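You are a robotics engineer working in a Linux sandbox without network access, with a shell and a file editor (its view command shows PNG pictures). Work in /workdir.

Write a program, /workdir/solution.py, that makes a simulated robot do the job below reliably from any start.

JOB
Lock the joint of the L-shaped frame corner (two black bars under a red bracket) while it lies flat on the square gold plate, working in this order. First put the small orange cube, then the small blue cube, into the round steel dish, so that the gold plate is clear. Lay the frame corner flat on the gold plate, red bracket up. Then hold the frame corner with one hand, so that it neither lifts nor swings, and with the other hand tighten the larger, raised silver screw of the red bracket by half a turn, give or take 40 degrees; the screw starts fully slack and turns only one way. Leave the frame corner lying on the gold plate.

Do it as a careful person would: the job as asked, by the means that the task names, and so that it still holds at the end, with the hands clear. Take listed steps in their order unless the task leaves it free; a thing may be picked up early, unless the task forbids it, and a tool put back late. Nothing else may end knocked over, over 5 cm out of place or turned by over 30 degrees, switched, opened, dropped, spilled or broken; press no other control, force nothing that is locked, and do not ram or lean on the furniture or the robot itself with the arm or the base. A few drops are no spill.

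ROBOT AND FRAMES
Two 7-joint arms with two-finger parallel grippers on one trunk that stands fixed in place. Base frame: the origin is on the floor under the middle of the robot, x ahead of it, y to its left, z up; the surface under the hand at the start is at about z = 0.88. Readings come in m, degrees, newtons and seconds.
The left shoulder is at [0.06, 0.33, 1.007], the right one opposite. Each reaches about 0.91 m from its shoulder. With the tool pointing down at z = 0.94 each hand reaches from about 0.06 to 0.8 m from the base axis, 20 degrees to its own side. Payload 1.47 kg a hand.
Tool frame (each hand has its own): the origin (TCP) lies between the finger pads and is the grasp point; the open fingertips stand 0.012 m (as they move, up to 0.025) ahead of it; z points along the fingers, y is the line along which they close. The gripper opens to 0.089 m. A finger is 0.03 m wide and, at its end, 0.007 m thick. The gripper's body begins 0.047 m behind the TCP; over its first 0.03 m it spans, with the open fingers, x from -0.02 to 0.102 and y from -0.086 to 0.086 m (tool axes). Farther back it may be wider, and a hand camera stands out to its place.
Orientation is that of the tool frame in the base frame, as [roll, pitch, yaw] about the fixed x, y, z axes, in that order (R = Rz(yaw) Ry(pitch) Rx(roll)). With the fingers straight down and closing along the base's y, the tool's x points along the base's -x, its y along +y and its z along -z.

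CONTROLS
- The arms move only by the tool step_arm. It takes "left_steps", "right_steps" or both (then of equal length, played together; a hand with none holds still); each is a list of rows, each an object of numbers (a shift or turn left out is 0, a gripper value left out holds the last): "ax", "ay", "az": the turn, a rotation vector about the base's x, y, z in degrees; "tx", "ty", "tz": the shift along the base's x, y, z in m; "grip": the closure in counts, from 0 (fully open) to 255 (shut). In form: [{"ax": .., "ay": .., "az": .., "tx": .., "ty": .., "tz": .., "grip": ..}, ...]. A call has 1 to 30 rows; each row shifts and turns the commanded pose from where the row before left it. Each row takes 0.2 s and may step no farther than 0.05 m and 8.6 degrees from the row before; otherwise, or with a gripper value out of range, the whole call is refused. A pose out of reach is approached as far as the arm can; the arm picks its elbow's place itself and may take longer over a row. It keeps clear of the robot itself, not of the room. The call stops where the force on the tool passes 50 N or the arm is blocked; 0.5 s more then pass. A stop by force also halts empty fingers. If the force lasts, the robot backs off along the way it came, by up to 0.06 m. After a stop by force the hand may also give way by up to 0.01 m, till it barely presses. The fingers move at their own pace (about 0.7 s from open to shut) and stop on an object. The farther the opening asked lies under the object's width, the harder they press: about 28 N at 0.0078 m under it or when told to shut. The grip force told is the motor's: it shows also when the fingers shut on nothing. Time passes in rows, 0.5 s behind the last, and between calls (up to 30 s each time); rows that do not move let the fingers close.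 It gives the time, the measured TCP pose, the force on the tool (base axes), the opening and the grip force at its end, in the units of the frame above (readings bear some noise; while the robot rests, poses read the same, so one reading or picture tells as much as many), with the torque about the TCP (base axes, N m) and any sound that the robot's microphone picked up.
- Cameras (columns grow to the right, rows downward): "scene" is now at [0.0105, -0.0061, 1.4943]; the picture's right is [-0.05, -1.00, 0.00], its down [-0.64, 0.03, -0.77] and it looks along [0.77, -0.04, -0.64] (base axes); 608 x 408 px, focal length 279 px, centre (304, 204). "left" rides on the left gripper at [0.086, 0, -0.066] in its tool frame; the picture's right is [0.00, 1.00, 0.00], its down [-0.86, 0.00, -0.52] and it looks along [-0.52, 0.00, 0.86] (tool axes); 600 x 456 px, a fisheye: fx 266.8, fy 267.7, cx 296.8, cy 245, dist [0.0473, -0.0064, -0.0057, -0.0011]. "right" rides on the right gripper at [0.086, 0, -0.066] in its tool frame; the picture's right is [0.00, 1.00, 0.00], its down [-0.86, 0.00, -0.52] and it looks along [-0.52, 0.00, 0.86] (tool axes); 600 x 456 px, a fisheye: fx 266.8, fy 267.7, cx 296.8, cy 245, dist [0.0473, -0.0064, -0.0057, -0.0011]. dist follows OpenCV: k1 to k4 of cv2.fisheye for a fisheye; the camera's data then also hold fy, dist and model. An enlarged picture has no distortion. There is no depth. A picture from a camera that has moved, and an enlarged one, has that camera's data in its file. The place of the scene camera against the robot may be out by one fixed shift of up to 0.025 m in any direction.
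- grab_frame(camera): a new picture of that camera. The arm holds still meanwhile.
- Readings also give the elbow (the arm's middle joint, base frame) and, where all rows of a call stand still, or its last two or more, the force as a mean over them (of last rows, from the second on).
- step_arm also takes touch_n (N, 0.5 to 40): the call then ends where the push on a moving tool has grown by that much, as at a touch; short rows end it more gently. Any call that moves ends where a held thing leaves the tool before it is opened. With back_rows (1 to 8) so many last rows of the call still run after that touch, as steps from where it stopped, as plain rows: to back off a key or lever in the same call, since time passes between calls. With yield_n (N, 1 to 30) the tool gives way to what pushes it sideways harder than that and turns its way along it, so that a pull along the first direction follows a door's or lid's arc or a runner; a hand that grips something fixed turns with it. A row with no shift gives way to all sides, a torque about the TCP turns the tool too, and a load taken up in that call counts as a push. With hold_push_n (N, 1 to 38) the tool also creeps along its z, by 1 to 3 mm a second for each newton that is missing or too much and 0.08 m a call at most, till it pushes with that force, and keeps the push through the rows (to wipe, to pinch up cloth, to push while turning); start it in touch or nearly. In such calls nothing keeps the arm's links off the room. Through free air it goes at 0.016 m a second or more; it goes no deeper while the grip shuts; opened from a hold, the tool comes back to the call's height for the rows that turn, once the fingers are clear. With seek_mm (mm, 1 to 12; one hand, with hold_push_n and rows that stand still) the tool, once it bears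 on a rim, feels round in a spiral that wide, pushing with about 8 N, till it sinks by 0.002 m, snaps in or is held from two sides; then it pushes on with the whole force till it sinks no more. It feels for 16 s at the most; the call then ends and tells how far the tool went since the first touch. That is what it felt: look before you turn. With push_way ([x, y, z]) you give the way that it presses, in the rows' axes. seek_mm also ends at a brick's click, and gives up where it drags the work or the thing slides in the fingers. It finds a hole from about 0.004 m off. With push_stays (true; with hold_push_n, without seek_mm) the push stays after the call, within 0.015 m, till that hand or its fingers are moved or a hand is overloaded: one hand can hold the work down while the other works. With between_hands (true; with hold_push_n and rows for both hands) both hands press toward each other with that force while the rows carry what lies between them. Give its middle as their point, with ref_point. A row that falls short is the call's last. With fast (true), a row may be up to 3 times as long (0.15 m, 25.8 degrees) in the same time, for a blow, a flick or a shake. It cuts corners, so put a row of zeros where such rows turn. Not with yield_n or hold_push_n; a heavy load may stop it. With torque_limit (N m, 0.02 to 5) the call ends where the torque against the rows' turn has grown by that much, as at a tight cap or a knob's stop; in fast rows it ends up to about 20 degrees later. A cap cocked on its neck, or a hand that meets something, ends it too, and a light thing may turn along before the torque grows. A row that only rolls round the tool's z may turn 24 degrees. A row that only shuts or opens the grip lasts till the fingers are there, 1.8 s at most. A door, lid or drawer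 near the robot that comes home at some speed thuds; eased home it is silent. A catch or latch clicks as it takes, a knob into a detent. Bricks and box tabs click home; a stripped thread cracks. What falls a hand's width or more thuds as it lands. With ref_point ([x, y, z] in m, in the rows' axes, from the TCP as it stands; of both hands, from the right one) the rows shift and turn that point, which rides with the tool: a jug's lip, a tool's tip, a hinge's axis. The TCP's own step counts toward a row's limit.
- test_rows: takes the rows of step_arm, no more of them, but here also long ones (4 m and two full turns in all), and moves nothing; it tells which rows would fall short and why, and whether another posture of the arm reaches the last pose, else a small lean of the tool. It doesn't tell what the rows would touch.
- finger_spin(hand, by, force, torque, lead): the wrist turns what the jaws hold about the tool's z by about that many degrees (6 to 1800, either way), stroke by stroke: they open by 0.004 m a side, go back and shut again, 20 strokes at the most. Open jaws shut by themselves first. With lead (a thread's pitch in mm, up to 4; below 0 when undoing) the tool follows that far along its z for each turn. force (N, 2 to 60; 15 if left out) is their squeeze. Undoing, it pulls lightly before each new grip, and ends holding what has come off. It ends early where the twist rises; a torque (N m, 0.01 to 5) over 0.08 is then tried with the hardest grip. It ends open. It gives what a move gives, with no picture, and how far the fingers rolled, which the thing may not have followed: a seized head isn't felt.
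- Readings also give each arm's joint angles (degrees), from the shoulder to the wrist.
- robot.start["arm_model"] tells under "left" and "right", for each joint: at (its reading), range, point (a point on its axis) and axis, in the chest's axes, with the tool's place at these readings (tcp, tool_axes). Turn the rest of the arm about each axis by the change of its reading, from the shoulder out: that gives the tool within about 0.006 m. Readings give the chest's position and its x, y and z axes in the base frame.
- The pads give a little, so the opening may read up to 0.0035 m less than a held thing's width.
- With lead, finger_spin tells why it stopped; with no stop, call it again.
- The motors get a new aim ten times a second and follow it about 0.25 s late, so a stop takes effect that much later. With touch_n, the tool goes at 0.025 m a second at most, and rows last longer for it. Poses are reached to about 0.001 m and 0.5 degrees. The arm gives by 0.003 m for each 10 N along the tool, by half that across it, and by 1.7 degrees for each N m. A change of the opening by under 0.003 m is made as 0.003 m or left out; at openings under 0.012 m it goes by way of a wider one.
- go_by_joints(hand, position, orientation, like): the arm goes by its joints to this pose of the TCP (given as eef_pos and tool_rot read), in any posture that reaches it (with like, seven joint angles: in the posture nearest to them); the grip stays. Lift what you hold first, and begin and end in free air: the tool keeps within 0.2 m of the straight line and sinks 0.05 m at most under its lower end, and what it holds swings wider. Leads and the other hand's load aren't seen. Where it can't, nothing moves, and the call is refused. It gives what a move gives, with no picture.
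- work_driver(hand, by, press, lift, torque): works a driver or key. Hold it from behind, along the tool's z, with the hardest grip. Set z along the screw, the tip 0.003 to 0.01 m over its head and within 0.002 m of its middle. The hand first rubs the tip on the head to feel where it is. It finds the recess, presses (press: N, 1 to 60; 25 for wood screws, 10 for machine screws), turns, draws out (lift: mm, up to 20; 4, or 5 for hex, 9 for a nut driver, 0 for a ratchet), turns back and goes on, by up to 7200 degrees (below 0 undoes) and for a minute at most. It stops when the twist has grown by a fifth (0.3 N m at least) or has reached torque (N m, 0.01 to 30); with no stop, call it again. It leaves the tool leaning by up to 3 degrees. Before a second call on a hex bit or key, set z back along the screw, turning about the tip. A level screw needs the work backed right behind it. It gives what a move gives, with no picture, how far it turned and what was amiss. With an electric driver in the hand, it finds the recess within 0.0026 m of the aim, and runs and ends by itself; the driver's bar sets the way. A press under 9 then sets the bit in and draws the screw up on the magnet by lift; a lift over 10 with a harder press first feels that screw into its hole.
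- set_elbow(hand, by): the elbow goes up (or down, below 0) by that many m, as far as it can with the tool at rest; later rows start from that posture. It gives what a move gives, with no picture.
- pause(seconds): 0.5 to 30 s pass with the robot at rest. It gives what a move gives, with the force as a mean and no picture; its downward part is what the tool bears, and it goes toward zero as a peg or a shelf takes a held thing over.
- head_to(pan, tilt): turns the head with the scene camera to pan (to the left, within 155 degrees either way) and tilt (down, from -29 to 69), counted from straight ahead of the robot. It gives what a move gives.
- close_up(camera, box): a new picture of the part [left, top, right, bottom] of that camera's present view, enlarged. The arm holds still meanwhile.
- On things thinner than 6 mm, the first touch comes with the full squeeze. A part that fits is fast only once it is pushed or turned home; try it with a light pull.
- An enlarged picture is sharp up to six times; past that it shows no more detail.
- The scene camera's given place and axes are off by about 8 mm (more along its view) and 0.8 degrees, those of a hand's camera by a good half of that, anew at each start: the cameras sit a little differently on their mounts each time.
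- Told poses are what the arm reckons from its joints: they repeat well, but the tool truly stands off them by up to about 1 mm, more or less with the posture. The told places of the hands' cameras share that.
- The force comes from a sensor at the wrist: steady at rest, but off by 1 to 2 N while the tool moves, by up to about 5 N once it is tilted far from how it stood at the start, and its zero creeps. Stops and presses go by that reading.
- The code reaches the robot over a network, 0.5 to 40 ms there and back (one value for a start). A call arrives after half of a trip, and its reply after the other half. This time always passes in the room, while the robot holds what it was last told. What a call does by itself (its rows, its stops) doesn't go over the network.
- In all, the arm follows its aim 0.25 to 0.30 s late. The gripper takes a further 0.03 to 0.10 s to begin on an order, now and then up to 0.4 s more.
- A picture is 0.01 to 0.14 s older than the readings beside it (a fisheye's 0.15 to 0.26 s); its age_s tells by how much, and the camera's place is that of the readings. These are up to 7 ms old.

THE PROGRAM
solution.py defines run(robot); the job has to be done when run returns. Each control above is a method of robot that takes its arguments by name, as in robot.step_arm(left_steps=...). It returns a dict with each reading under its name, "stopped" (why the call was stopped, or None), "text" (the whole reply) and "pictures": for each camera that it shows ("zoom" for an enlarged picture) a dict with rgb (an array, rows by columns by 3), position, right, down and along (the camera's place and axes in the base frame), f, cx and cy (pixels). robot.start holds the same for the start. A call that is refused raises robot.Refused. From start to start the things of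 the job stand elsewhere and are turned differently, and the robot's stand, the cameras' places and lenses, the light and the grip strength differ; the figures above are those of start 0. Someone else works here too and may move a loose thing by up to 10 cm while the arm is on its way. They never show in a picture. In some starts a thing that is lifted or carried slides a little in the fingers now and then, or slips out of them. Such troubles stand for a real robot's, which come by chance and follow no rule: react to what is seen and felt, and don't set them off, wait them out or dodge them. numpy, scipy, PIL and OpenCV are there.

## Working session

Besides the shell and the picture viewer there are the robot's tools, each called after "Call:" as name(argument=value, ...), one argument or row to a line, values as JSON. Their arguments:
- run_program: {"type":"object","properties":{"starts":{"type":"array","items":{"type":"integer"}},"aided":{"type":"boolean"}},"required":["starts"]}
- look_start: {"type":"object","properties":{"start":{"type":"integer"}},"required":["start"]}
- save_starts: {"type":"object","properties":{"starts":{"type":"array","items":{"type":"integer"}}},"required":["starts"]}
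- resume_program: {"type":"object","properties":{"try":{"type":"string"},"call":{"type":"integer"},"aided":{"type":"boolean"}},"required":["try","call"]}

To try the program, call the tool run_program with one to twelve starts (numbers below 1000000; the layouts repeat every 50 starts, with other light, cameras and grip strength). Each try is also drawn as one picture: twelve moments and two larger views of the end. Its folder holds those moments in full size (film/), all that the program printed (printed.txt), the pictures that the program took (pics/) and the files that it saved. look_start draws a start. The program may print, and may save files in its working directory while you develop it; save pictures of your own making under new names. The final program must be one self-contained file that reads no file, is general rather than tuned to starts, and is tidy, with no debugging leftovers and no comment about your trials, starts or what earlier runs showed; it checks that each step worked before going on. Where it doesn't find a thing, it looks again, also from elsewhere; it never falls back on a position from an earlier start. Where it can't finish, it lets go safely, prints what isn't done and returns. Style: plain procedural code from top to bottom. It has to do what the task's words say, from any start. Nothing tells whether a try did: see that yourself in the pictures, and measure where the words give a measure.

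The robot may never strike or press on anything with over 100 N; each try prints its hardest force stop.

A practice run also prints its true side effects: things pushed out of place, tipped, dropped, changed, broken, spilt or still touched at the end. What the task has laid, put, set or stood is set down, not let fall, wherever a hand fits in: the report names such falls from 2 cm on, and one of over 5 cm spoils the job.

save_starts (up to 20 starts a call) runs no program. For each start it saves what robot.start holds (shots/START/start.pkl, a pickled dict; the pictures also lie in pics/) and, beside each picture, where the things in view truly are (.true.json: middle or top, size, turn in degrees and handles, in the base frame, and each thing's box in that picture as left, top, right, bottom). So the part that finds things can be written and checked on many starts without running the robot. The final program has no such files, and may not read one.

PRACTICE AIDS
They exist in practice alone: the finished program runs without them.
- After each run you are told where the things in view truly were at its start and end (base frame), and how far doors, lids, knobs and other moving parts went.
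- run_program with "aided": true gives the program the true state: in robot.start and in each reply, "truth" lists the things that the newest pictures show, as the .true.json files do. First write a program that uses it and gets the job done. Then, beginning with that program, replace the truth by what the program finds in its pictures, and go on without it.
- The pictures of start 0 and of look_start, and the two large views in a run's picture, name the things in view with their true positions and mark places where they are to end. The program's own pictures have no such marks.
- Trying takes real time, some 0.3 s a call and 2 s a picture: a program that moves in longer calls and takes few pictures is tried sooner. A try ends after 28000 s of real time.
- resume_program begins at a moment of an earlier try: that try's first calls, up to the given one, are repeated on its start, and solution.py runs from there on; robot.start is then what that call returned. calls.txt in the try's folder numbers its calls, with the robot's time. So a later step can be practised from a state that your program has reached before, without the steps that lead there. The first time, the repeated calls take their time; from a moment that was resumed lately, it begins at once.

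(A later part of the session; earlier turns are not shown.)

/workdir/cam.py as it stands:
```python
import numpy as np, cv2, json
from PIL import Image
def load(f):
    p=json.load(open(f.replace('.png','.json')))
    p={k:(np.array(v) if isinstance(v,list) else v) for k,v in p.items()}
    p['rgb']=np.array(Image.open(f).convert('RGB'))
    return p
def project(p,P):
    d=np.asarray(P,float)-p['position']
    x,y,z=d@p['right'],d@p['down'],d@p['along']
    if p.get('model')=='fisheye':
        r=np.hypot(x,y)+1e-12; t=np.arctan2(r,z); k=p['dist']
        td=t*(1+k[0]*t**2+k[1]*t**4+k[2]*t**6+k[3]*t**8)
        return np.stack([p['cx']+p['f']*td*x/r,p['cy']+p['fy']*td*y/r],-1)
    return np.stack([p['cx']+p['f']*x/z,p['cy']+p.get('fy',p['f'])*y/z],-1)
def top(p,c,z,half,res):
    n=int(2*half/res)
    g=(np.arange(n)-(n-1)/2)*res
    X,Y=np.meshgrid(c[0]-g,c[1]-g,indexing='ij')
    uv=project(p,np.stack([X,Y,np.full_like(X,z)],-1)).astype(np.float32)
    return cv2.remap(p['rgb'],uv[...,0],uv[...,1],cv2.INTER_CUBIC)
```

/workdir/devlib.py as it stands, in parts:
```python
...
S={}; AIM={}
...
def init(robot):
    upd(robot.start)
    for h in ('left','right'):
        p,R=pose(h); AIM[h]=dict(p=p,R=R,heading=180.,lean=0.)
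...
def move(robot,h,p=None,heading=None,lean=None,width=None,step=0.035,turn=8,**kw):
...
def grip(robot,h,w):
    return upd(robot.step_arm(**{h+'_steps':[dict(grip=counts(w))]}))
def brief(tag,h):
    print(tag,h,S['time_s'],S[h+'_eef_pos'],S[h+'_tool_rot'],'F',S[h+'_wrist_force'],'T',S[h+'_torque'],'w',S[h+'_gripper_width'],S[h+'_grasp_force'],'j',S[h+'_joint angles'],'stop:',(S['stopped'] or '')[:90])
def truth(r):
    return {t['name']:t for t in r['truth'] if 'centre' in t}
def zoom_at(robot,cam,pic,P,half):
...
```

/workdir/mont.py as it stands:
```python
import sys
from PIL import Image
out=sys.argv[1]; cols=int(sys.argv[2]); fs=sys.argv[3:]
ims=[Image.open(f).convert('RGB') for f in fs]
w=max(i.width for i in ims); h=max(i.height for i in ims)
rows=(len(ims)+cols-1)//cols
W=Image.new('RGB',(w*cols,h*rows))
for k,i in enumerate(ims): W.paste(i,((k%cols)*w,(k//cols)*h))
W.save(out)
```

View /workdir/pics/a.png

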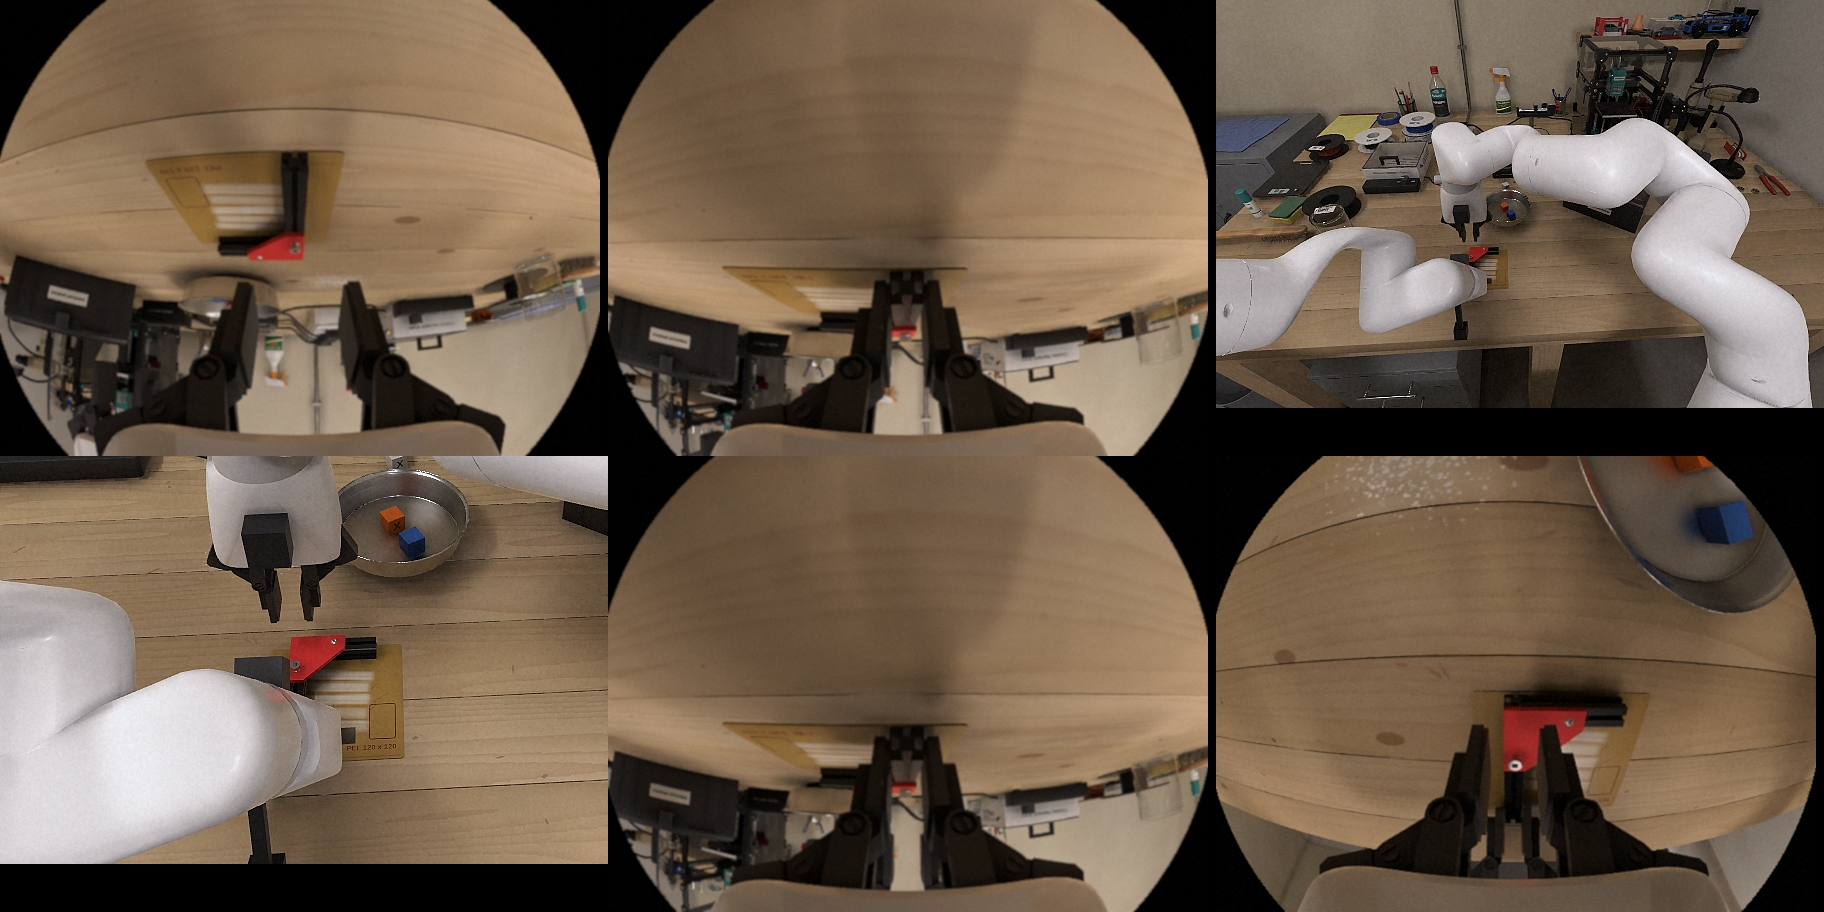

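```bash
cd /workdir; cat > exp.py <<'E'
def see(robot,cam): return truth(robot.grab_frame(camera=cam))
def run(robot):
    init(robot)
    AIM['right'].update(heading=0); AIM['left'].update(lean=35)
    h='right'
    r=robot.grab_frame(camera=h); T=truth(r)
    s=np.array(T['frame corner screw']['centre']); print(s)
    def shot():
        r=robot.grab_frame(camera=h); T=truth(r)
        zoom_at(robot,h,r['pictures'][h],s+[0,0,0.003],50)
        print(T.get('frame corner'),T.get('frame corner screw'))
    for hd in [0,45,-45]:
        move(robot,h,[s[0],s[1],0.945],heading=hd,width=0.03); brief('hover',h); shot()
    move(robot,h,[s[0],s[1],0.935],heading=45,width=0.018)
    move(robot,h,[s[0],s[1],0.92],step=0.002,touch_n=2); brief('touch',h); brief('','left')
    z=S[h+'_eef_pos'][2]+0.001
    move(robot,h,[s[0],s[1],z]); shot()
    for k in range(2):
        grip(robot,h,0); brief('grip',h); brief('','left'); shot()
        for hd in [0,-45]:
            move(robot,h,heading=hd,turn=6); brief('turn',h); brief('','left'); shot()
        grip(robot,h,0.018); brief('open',h); shot()
        move(robot,h,heading=45); brief('back',h); shot()
    r=robot.grab_frame(camera='scene'); zoom_at(robot,'scene',r['pictures']['scene'],s+[0,0,0.05],70)
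    move(robot,h,[s[0],s[1],0.96],heading=0)
    move(robot,h,[s[0]-0.0,s[1],0.96],heading=0); shot()
E
cat devlib.py exp.py > solution.py
```

```text
(no output)
```

Call:
resume_program(
  try="runs/006_start0",
  call=52,
  aided=true,
)

```text
start 0: the program ran to its end; ended at 105 s after 51 calls; force stops 0; side effects: frame corner is still touched; picture: runs/007_start0/film.png
truly, at the start (base frame, m): orange test cube middle [0.47, 0.02, 0.891], turned -90.0 degrees; steel parts dish middle [0.653, -0.011, 0.901], turned 167.0 degrees; blue test cube middle [0.43, 0.08, 0.891], turned -90.0 degrees; frame corner middle [0.441, -0.29, 0.889], turned 124.0 degrees; gold build plate top [0.45, 0.05, 0.881], turned -90.0 degrees; gold build plate middle [0.45, 0.05, 0.881], turned -90.0 degrees; spares case latch middle [0.606, -0.28, 0.965], slid to 0.0 (shut 0.0, open 0.026); spares case lid middle [0.666, -0.323, 0.977], turned to -0.0 degrees (shut 0.0, open 96.0); spares case middle [0.664, -0.321, 0.924], turned -125.0 degrees
truly, at the end (base frame, m): orange test cube middle [0.661, -0.005, 0.904], turned -62.0 degrees; steel parts dish middle [0.653, -0.011, 0.901], turned 167.0 degrees; blue test cube middle [0.626, -0.025, 0.904], turned -62.0 degrees; frame corner middle [0.449, 0.052, 0.891], turned 180.0 degrees; gold build plate top [0.45, 0.05, 0.881], turned -90.0 degrees; frame corner screw middle [0.471, 0.083, 0.903], turned to 159.7 degrees (shut 0.0, open 1440.0); gold build plate middle [0.45, 0.05, 0.881], turned -90.0 degrees; white test cube middle [0.788, -0.01, 0.89], turned -65.0 degrees; spares case latch middle [0.606, -0.28, 0.965], slid to 0.0 (shut 0.0, open 0.026); filament dryer cord middle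 [0.859, 0.141, 0.891]; glass wash jar middle [0.59, 0.47, 0.925], turned -90.0 degrees; filament dryer dial middle [0.804, 0.33, 0.923], turned to 0.0 degrees (shut 0.0, open 180.0)
truly, parts that move: spares case latch slides from 0 (shut) to 26 (open) mm: 0 at the start, 0 to 0 on the way, 0 at the end; spares case lid turns from 0 (shut) to 96 (open) degrees: -0 at the start, -0 to -0 on the way, -0 at the end; printer door turns from 0 (shut) to 100 (open) degrees: 57.1 at the start, 57.1 to 57.1 on the way, 57.1 at the end; printer menu dial turns from 0 (shut) to 240 (open) degrees: 0 at the start, 0 to 0 on the way, 0 at the end; filament dryer dial turns from 0 (shut) to 180 (open) degrees: 0 at the start, 0 to 0 on the way, 0 at the end; frame corner screw turns from 0 (shut) to 1440 (open) degrees: 0 at the start, 0 to 159.7 on the way, 159.7 at the end
 23.7, 5.8, 92.6, -2.5, 63.9, 46.7] stop: 
 left 95.4 [0.3919, 0.0832, 0.9122] [179.9, 34.7, 179.9] F [-1.6, 0.4, -0.3] T [0.03, -0.01, -0.03] w 0.0148 27.6 j [42.4, -18.2, -0.2, 153.5, -54.0, 28.4, -92.9] stop: 
{'name': 'frame corner', 'centre': [0.449, 0.052, 0.891], 'size': [0.12, 0.078, 0.019], 'yaw': 180.0, 'tilt': 0, 'foot_top_z': [0.881, 0.9]} {'name': 'frame corner screw', 'centre': [0.471, 0.083, 0.903], 'moves': 'turns', 'axis': [0.0, 0.0, -1.0], 'pivot': [0.471, 0.083, 0.901], 'now': 115.8, 'shut_open': [0.0, 1440.0]}
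turn right 97.7 [0.4714, 0.0829, 0.926] [-179.8, -0.2, -45.0] F [1.4, -1.2, 0.0] T [-0.03, -0.06, 0.02] w 0.0084 28.3 j [45.6, 23.4, -0.5, 92.9, 0.0, 63.5, 90.1] stop: 
 left 97.7 [0.392, 0.0836, 0.9122] [179.9, 34.7, -179.9] F [-1.9, 1.7, -0.1] T [-0.03, 0.01, 0.09] w 0.0148 28.3 j [42.4, -18.2, -0.1, 153.5, -54.0, 28.5, -92.7] stop: 
{'name': 'frame corner', 'centre': [0.449, 0.052, 0.891], 'size': [0.12, 0.078, 0.019], 'yaw': 180.0, 'tilt': 0, 'foot_top_z': [0.881, 0.9]} {'name': 'frame corner screw', 'centre': [0.471, 0.084, 0.903], 'moves': 'turns', 'axis': [0.0, 0.0, -1.0], 'pivot': [0.471, 0.084, 0.901], 'now': 159.7, 'shut_open': [0.0, 1440.0]}
open right 98.8 [0.4714, 0.0828, 0.9261] [-179.4, 0.2, -44.9] F [-0.1, 0.5, -0.1] T [-0.05, -0.02, -0.01] w 0.0184 0.1 j [45.4, 23.1, -0.4, 93.4, 0.4, 62.9, 89.8] stop: 
{'name': 'frame corner', 'centre': [0.449, 0.052, 0.891], 'size': [0.12, 0.078, 0.019], 'yaw': 180.0, 'tilt': 0, 'foot_top_z': [0.881, 0.9]} {'name': 'frame corner screw', 'centre': [0.471, 0.083, 0.903], 'moves': 'turns', 'axis': [0.0, 0.0, -1.0], 'pivot': [0.471, 0.083, 0.901], 'now': 159.7, 'shut_open': [0.0, 1440.0]}
back right 101.9 [0.4714, 0.0824, 0.9258] [-179.9, 0.1, 45.0] F [0.0, 0.4, 0.1] T [-0.04, 0.0, 0.0] w 0.0184 0.0 j [34.2, 24.2, 13.1, 92.5, -5.8, 64.2, 3.7] stop: 
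{'name': 'frame corner', 'centre': [0.449, 0.052, 0.891], 'size': [0.12, 0.078, 0.019], 'yaw': 180.0, 'tilt': 0, 'foot_top_z': [0.881, 0.9]} {'name': 'frame corner screw', 'centre': [0.471, 0.083, 0.903], 'moves': 'turns', 'axis': [0.0, 0.0, -1.0], 'pivot': [0.471, 0.083, 0.901], 'now': 159.7, 'shut_open': [0.0, 1440.0]}
{'name': 'frame corner', 'centre': [0.449, 0.052, 0.891], 'size': [0.12, 0.078, 0.019], 'yaw': 180.0, 'tilt': 0, 'foot_top_z': [0.881, 0.9]} {'name': 'frame corner screw', 'centre': [0.471, 0.083, 0.903], 'moves': 'turns', 'axis': [0.0, 0.0, -1.0], 'pivot': [0.471, 0.083, 0.901], 'now': 159.7, 'shut_open': [0.0, 1440.0]}
```

```bash
cd /workdir; sed -e "s/.*'now': \([-0-9.]*\).*/   now \1/" runs/007_start0/printed.txt | cut -c1-150; P=runs/007_start0/pics; python3 mont.py pics/a.png 5 $(ls $P/*zoom.png); python3 -c "
from PIL import Image
i=Image.open('pics/a.png'); i.resize((i.width*6//10,i.height*6//10)).save('pics/a.png')"
```

```text
[0.471 0.083 0.903]
hover right 71.1 [0.4704, 0.0828, 0.9446] [-179.6, -0.1, 0.2] F [0.0, 0.3, 0.0] T [-0.03, 0.01, 0.0] w 0.0304 0.1 j [42.3, 22.4, 3.4, 91.3, -1.2, 66.0
   now 0.0
hover right 73.0 [0.471, 0.0829, 0.9451] [180.0, 0.0, 45.4] F [0.1, 0.3, -0.1] T [-0.02, 0.01, -0.01] w 0.0304 0.2 j [36.9, 23.0, 10.0, 90.7, -4.2, 66
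   now 0.0
hover right 76.1 [0.4714, 0.0832, 0.945] [-179.9, 0.1, -45.0] F [0.0, 0.4, -0.2] T [-0.05, -0.01, 0.0] w 0.0304 0.0 j [46.7, 22.7, -2.0, 90.7, 1.0, 66
   now 0.0
touch right 81.2 [0.4708, 0.0824, 0.9251] [179.9, 0.1, 45.1] F [0.3, 0.7, 0.4] T [-0.05, 0.0, 0.01] w 0.0184 0.1 j [35.8, 23.9, 11.2, 92.8, -5.1, 63.9
 left 81.2 [0.3921, 0.0831, 0.9122] [179.9, 34.7, 179.9] F [-0.6, -0.2, 0.3] T [0.02, 0.0, 0.0] w 0.0152 27.8 j [42.4, -18.1, -0.2, 153.4, -54.1, 28.4
   now 0.0
grip right 83.3 [0.4715, 0.0829, 0.9261] [-179.7, 0.4, 45.1] F [1.2, 0.1, 0.2] T [-0.06, -0.03, -0.02] w 0.0084 28.1 j [35.7, 24.3, 11.3, 92.0, -4.8, 
 left 83.3 [0.392, 0.0833, 0.9122] [179.9, 34.7, -180.0] F [-1.4, 0.4, -0.3] T [0.02, 0.03, 0.07] w 0.0148 28.1 j [42.4, -18.2, -0.2, 153.4, -53.9, 28
   now 0.0
turn right 85.6 [0.4717, 0.0828, 0.9262] [-179.9, 0.3, 0.0] F [0.2, -0.7, 0.0] T [-0.07, -0.06, 0.06] w 0.0084 28.6 j [40.9, 23.8, 4.9, 92.3, -1.9, 64
 left 85.6 [0.3922, 0.0835, 0.9122] [179.9, 34.7, -180.0] F [-1.2, 1.0, -0.1] T [0.05, -0.01, 0.04] w 0.0148 27.9 j [42.4, -18.2, -0.2, 153.4, -54.0, 
   now 37.7
turn right 87.8 [0.4716, 0.0826, 0.9262] [-179.9, 0.1, -44.8] F [-0.4, -0.5, 0.0] T [-0.07, -0.03, 0.05] w 0.0084 28.0 j [46.2, 23.5, -1.4, 92.8, 0.7,
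 left 87.8 [0.3923, 0.0833, 0.9122] [179.9, 34.7, -180.0] F [-0.5, 0.7, -0.3] T [0.03, -0.04, 0.01] w 0.0148 28.2 j [42.4, -18.2, -0.2, 153.4, -54.0, 
   now 79.4
open right 88.9 [0.4716, 0.0827, 0.9261] [-179.9, 0.1, -44.8] F [0.0, 0.4, -0.3] T [-0.05, 0.01, -0.01] w 0.0176 0.0 j [46.2, 23.5, -1.4, 92.8, 0.7, 6
   now 79.4
back right 92.1 [0.4711, 0.0832, 0.926] [-179.9, 0.2, 45.0] F [0.0, 0.5, -0.1] T [-0.06, 0.0, 0.0] w 0.0176 0.1 j [35.0, 24.2, 12.3, 92.3, -5.4, 64.3,
   now 79.4
grip right 93.2 [0.4716, 0.0827, 0.9259] [-179.9, 0.2, 45.2] F [0.3, 0.3, 0.0] T [-0.09, 0.0, 0.05] w 0.0084 27.2 j [34.9, 24.2, 12.3, 92.3, -5.4, 64.
 left 93.2 [0.3922, 0.0833, 0.9122] [179.9, 34.7, 179.9] F [-0.9, 0.5, -0.3] T [0.01, -0.03, -0.03] w 0.0148 27.7 j [42.4, -18.2, -0.2, 153.4, -54.0, 
   now 79.4
turn right 95.4 [0.4716, 0.0826, 0.926] [-180.0, 0.1, 0.0] F [1.1, 0.2, -0.2] T [-0.08, -0.01, 0.05] w 0.0084 27.9 j [40.3, 23.7, 5.8, 92.6, -2.5, 63.
 left 95.4 [0.3919, 0.0832, 0.9122] [179.9, 34.7, 179.9] F [-1.6, 0.4, -0.3] T [0.03, -0.01, -0.03] w 0.0148 27.6 j [42.4, -18.2, -0.2, 153.5, -54.0, 
   now 115.8
turn right 97.7 [0.4714, 0.0829, 0.926] [-179.8, -0.2, -45.0] F [1.4, -1.2, 0.0] T [-0.03, -0.06, 0.02] w 0.0084 28.3 j [45.6, 23.4, -0.5, 92.9, 0.0, 
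 left 97.7 [0.392, 0.0836, 0.9122] [179.9, 34.7, -179.9] F [-1.9, 1.7, -0.1] T [-0.03, 0.01, 0.09] w 0.0148 28.3 j [42.4, -18.2, -0.1, 153.5, -54.0, 2
   now 159.7
open right 98.8 [0.4714, 0.0828, 0.9261] [-179.4, 0.2, -44.9] F [-0.1, 0.5, -0.1] T [-0.05, -0.02, -0.01] w 0.0184 0.1 j [45.4, 23.1, -0.4, 93.4, 0.4,
   now 159.7
back right 101.9 [0.4714, 0.0824, 0.9258] [-179.9, 0.1, 45.0] F [0.0, 0.4, 0.1] T [-0.04, 0.0, 0.0] w 0.0184 0.0 j [34.2, 24.2, 13.1, 92.5, -5.8, 64.2
   now 159.7
   now 159.7
```

View /workdir/pics/a.png

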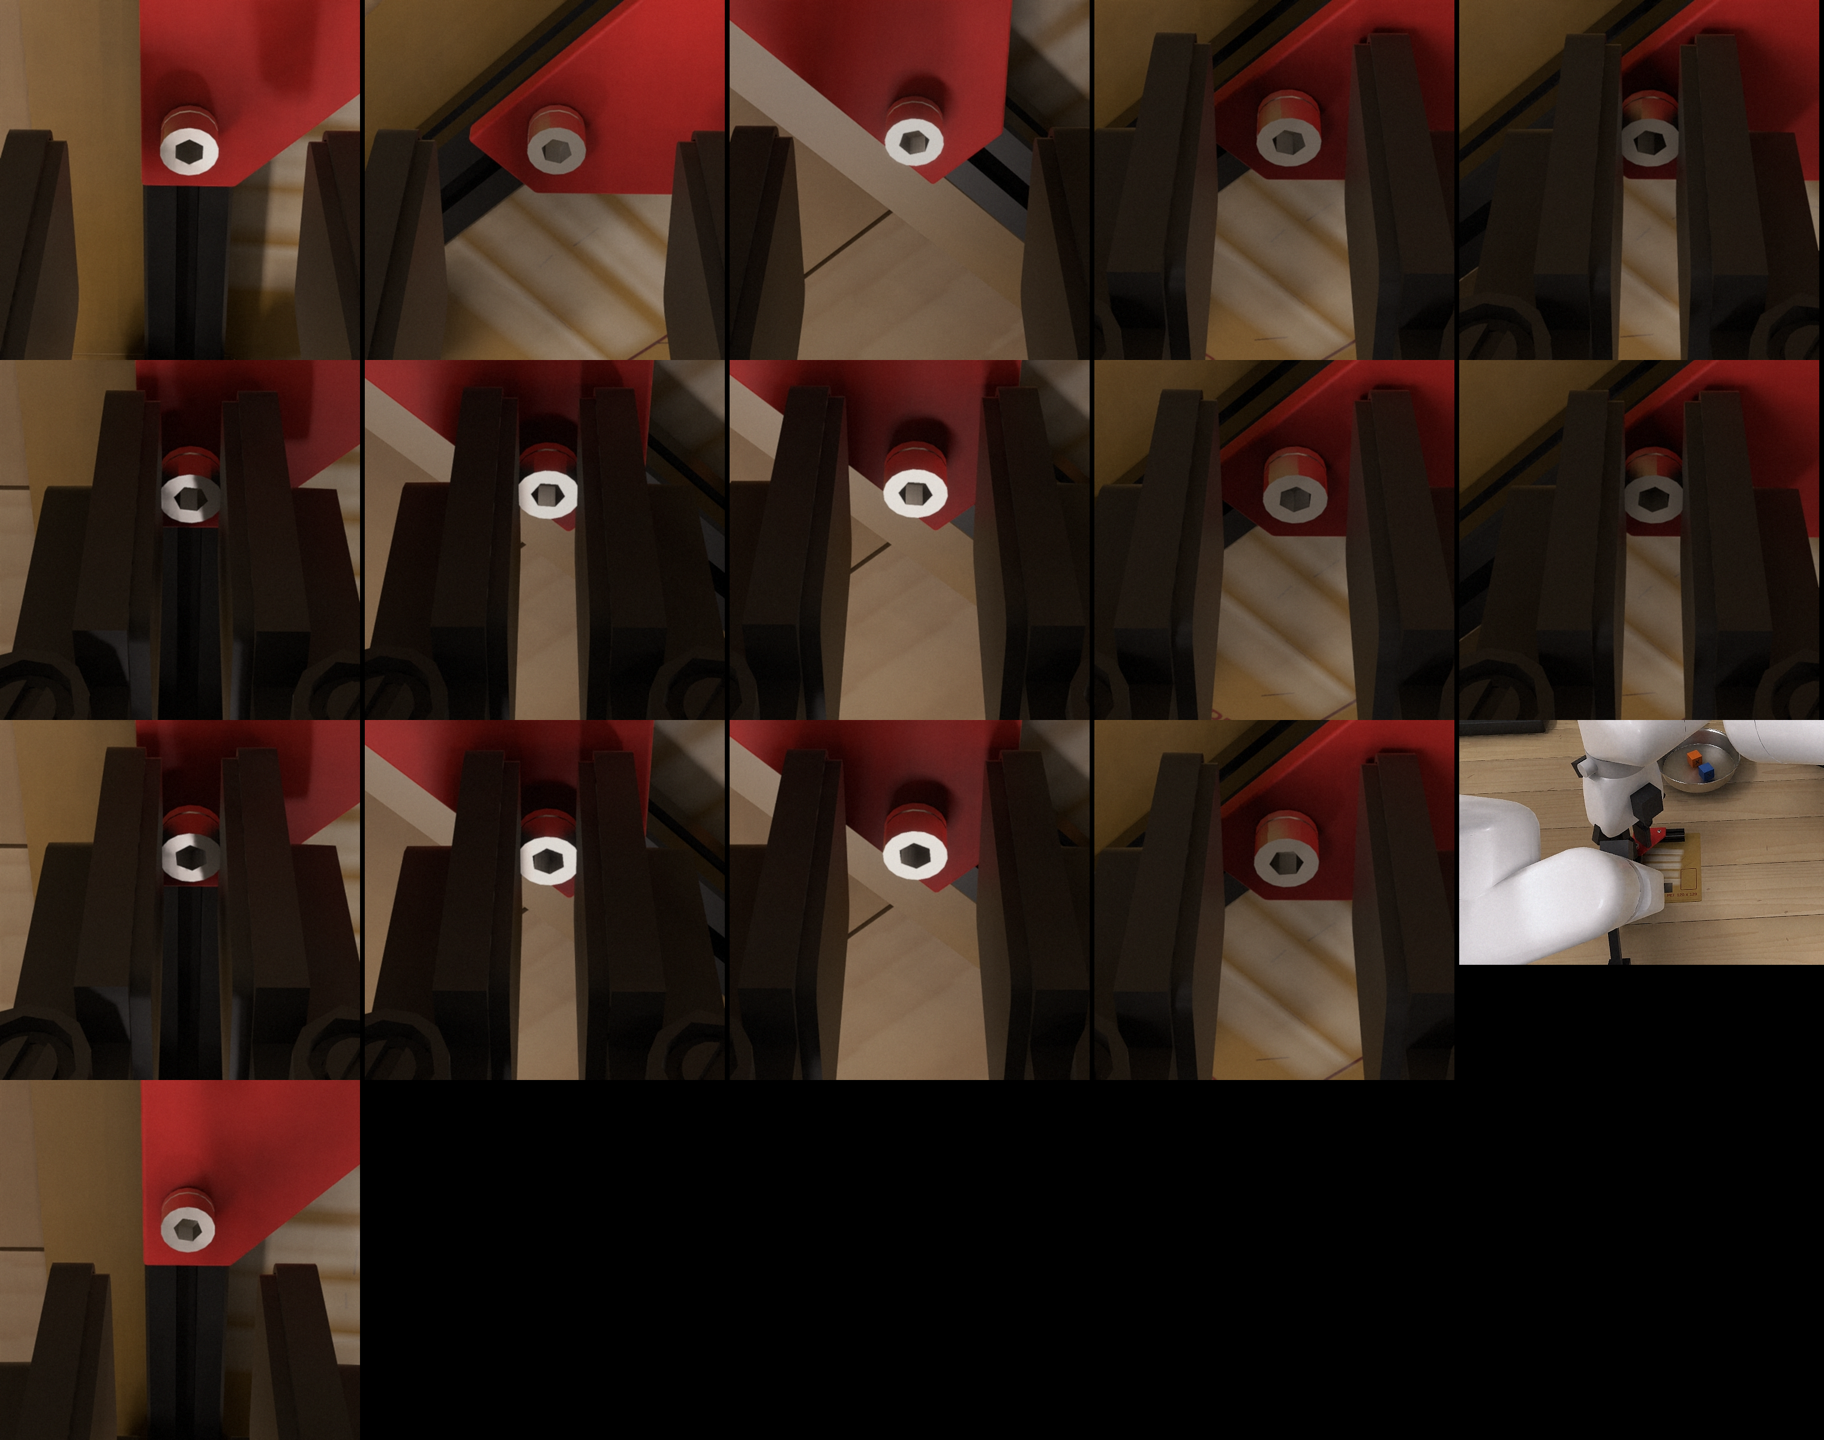

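```bash
cd /workdir; cat > chk.py <<'E'
import pickle, numpy as np, cv2, json
from PIL import Image
from cam import *
ims=[]
for s in range(20):
    d=pickle.load(open(f'shots/{s}/start.pkl','rb'))
    T={t['name']:t for t in json.load(open(f'shots/{s}/pics/000_scene.true.json'))['things'] if 'centre' in t}
    c=T['gold build plate']['centre']
    for cam in ['scene','left']:
        ims.append(top(d['pictures'][cam],(c[0]+0.09,c[1]-0.03),0.881,0.225,0.002))
Image.fromarray(np.vstack([np.hstack(ims[i*8:i*8+8]) for i in range(5)])).save('pics/a.png')
E
python3 chk.py
```

```text
(no output)
```

View /workdir/pics/a.png

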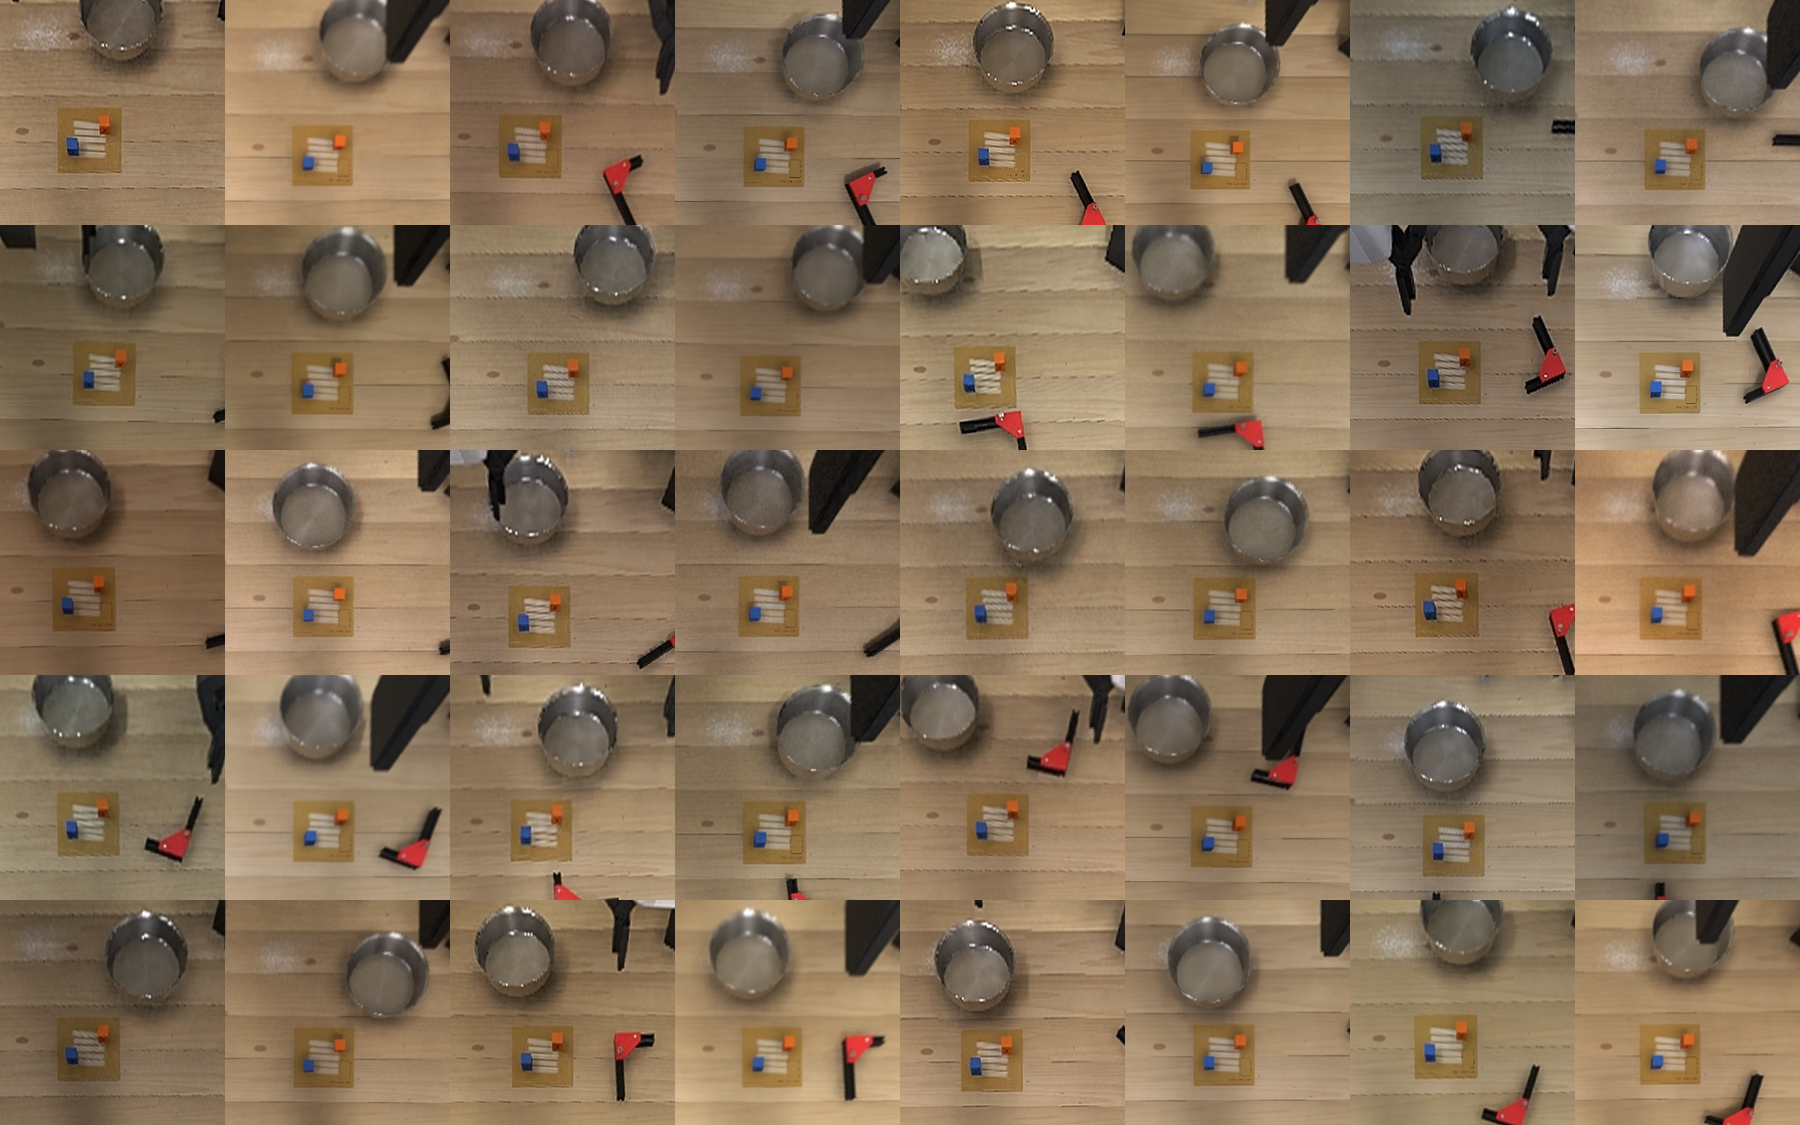

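```bash
cd /workdir; cat > chk.py <<'E'
import pickle, numpy as np, cv2, json
from PIL import Image
from cam import *
np.set_printoptions(precision=2,suppress=True,linewidth=200)
def feats(rgb,wood):
    L=np.log(rgb.astype(float)+10)-np.log(wood+10)
    return np.stack([L[...,0]-L[...,1],L[...,1]-L[...,2],L.mean(-1)],-1)
out={}
for s in range(20):
    d=pickle.load(open(f'shots/{s}/start.pkl','rb'))
    T={}
    for cam in ['scene','left','right']:
        T.update({t['name']:t for t in json.load(open(f'shots/{s}/pics/000_{cam}.true.json'))['things'] if 'centre' in t})
    c=np.array(T['gold build plate']['centre'])
    for cam in ['scene','left','right']:
        p=d['pictures'][cam]
        t=top(p,c,0.881,0.15,0.003).reshape(-1,3); wood=np.median(t[t.mean(1)>40],0)
        def best(name,z,key,half=0.04,k=3):
            f=cv2.blur(feats(top(p,T[name]['centre'],z,half,0.002),wood),(k,k)).reshape(-1,3)
            return f[np.argmax(f@np.array(key))]
        out.setdefault('wood',[]).append(wood)
        out.setdefault('orange',[]).append(best('orange test cube',0.901,[1,1,0],k=6))
        out.setdefault('blue',[]).append(best('blue test cube',0.901,[-1,-1,0],k=6))
        f=feats(top(p,c,0.881,0.06,0.002),wood).reshape(-1,3); f=f[(abs(f[:,0])<0.2)]; out.setdefault('gold',[]).append(np.median(f[f[:,1]>np.percentile(f[:,1],60)],0))
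        if cam!='left': out.setdefault('red',[]).append(best('frame corner',0.899,[1,0,0],0.08,8))
        if cam!='right': out.setdefault('steel',[]).append(np.median(feats(top(p,T['steel parts dish']['centre'],0.922,0.04,0.002),wood).reshape(-1,3),0))
        if cam!='left': out.setdefault('dark',[]).append(best('frame corner',0.895,[0,0,-1],0.07,4))
for k,v in out.items():
    v=np.array(v); print(k,*np.percentile(v,[0,10,50,90,100],axis=0))
E
python3 chk.py
python3 -c "
from cam import *
import cv2
p=load('runs/002_start0/pics/006_zoom.png')
t=top(p,(0.389+0.03,-0.262-0.012),0.899,0.05,0.0001).astype(float)
m=((t[...,0]+10)/(t[...,1]+10)>2.2).astype(np.uint8)
c=max(cv2.findContours(m,0,1)[0],key=cv2.contourArea)
a=cv2.approxPolyDP(c,8,True)[:,0]*0.1
print(a); print(np.linalg.norm(a-np.roll(a,1,0),axis=1)); print(p['position'])
"
```

```text
wood [110.  91.  67.] [125.4 103.8  78.9] [145.5 120.   92.5] [172.1 143.  111.1] [185. 159. 126.]
orange [ 0.51  0.53 -1.13] [ 0.53  0.59 -1.04] [ 0.56  0.66 -0.76] [ 0.62  0.77 -0.44] [ 0.69  0.87 -0.21]
blue [-0.66 -0.8  -0.95] [-0.62 -0.79 -0.56] [-0.58 -0.77 -0.36] [-0.52 -0.74 -0.3 ] [-0.45 -0.7  -0.24]
gold [ 0.05  0.24 -0.31] [ 0.06  0.28 -0.28] [ 0.08  0.3  -0.26] [ 0.09  0.33 -0.19] [ 0.1   0.34 -0.16]
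red [ 1.01 -0.23 -0.5 ] [ 1.05 -0.23 -0.47] [ 1.09 -0.22 -0.38] [ 1.12 -0.21 -0.26] [ 1.14 -0.2  -0.24]
steel [-0.12 -0.18 -0.39] [-0.11 -0.16 -0.25] [-0.09 -0.14 -0.17] [-0.08 -0.12 -0.1 ] [-0.06 -0.1  -0.03]
dark [-0.19 -0.25 -2.3 ] [-0.11 -0.21 -2.02] [ 0.04 -0.16 -1.79] [ 0.32 -0.01 -1.64] [ 0.91  0.16 -1.42]
[[93.1 58.2]
 [68.3 17.6]
 [27.4 42.6]
 [34.7 55. ]
 [81.1 65.6]]
[14.09822684 47.57520363 47.93547747 14.38923209 47.59537793]
[ 0.4253 -0.2901  1.017 ]
```

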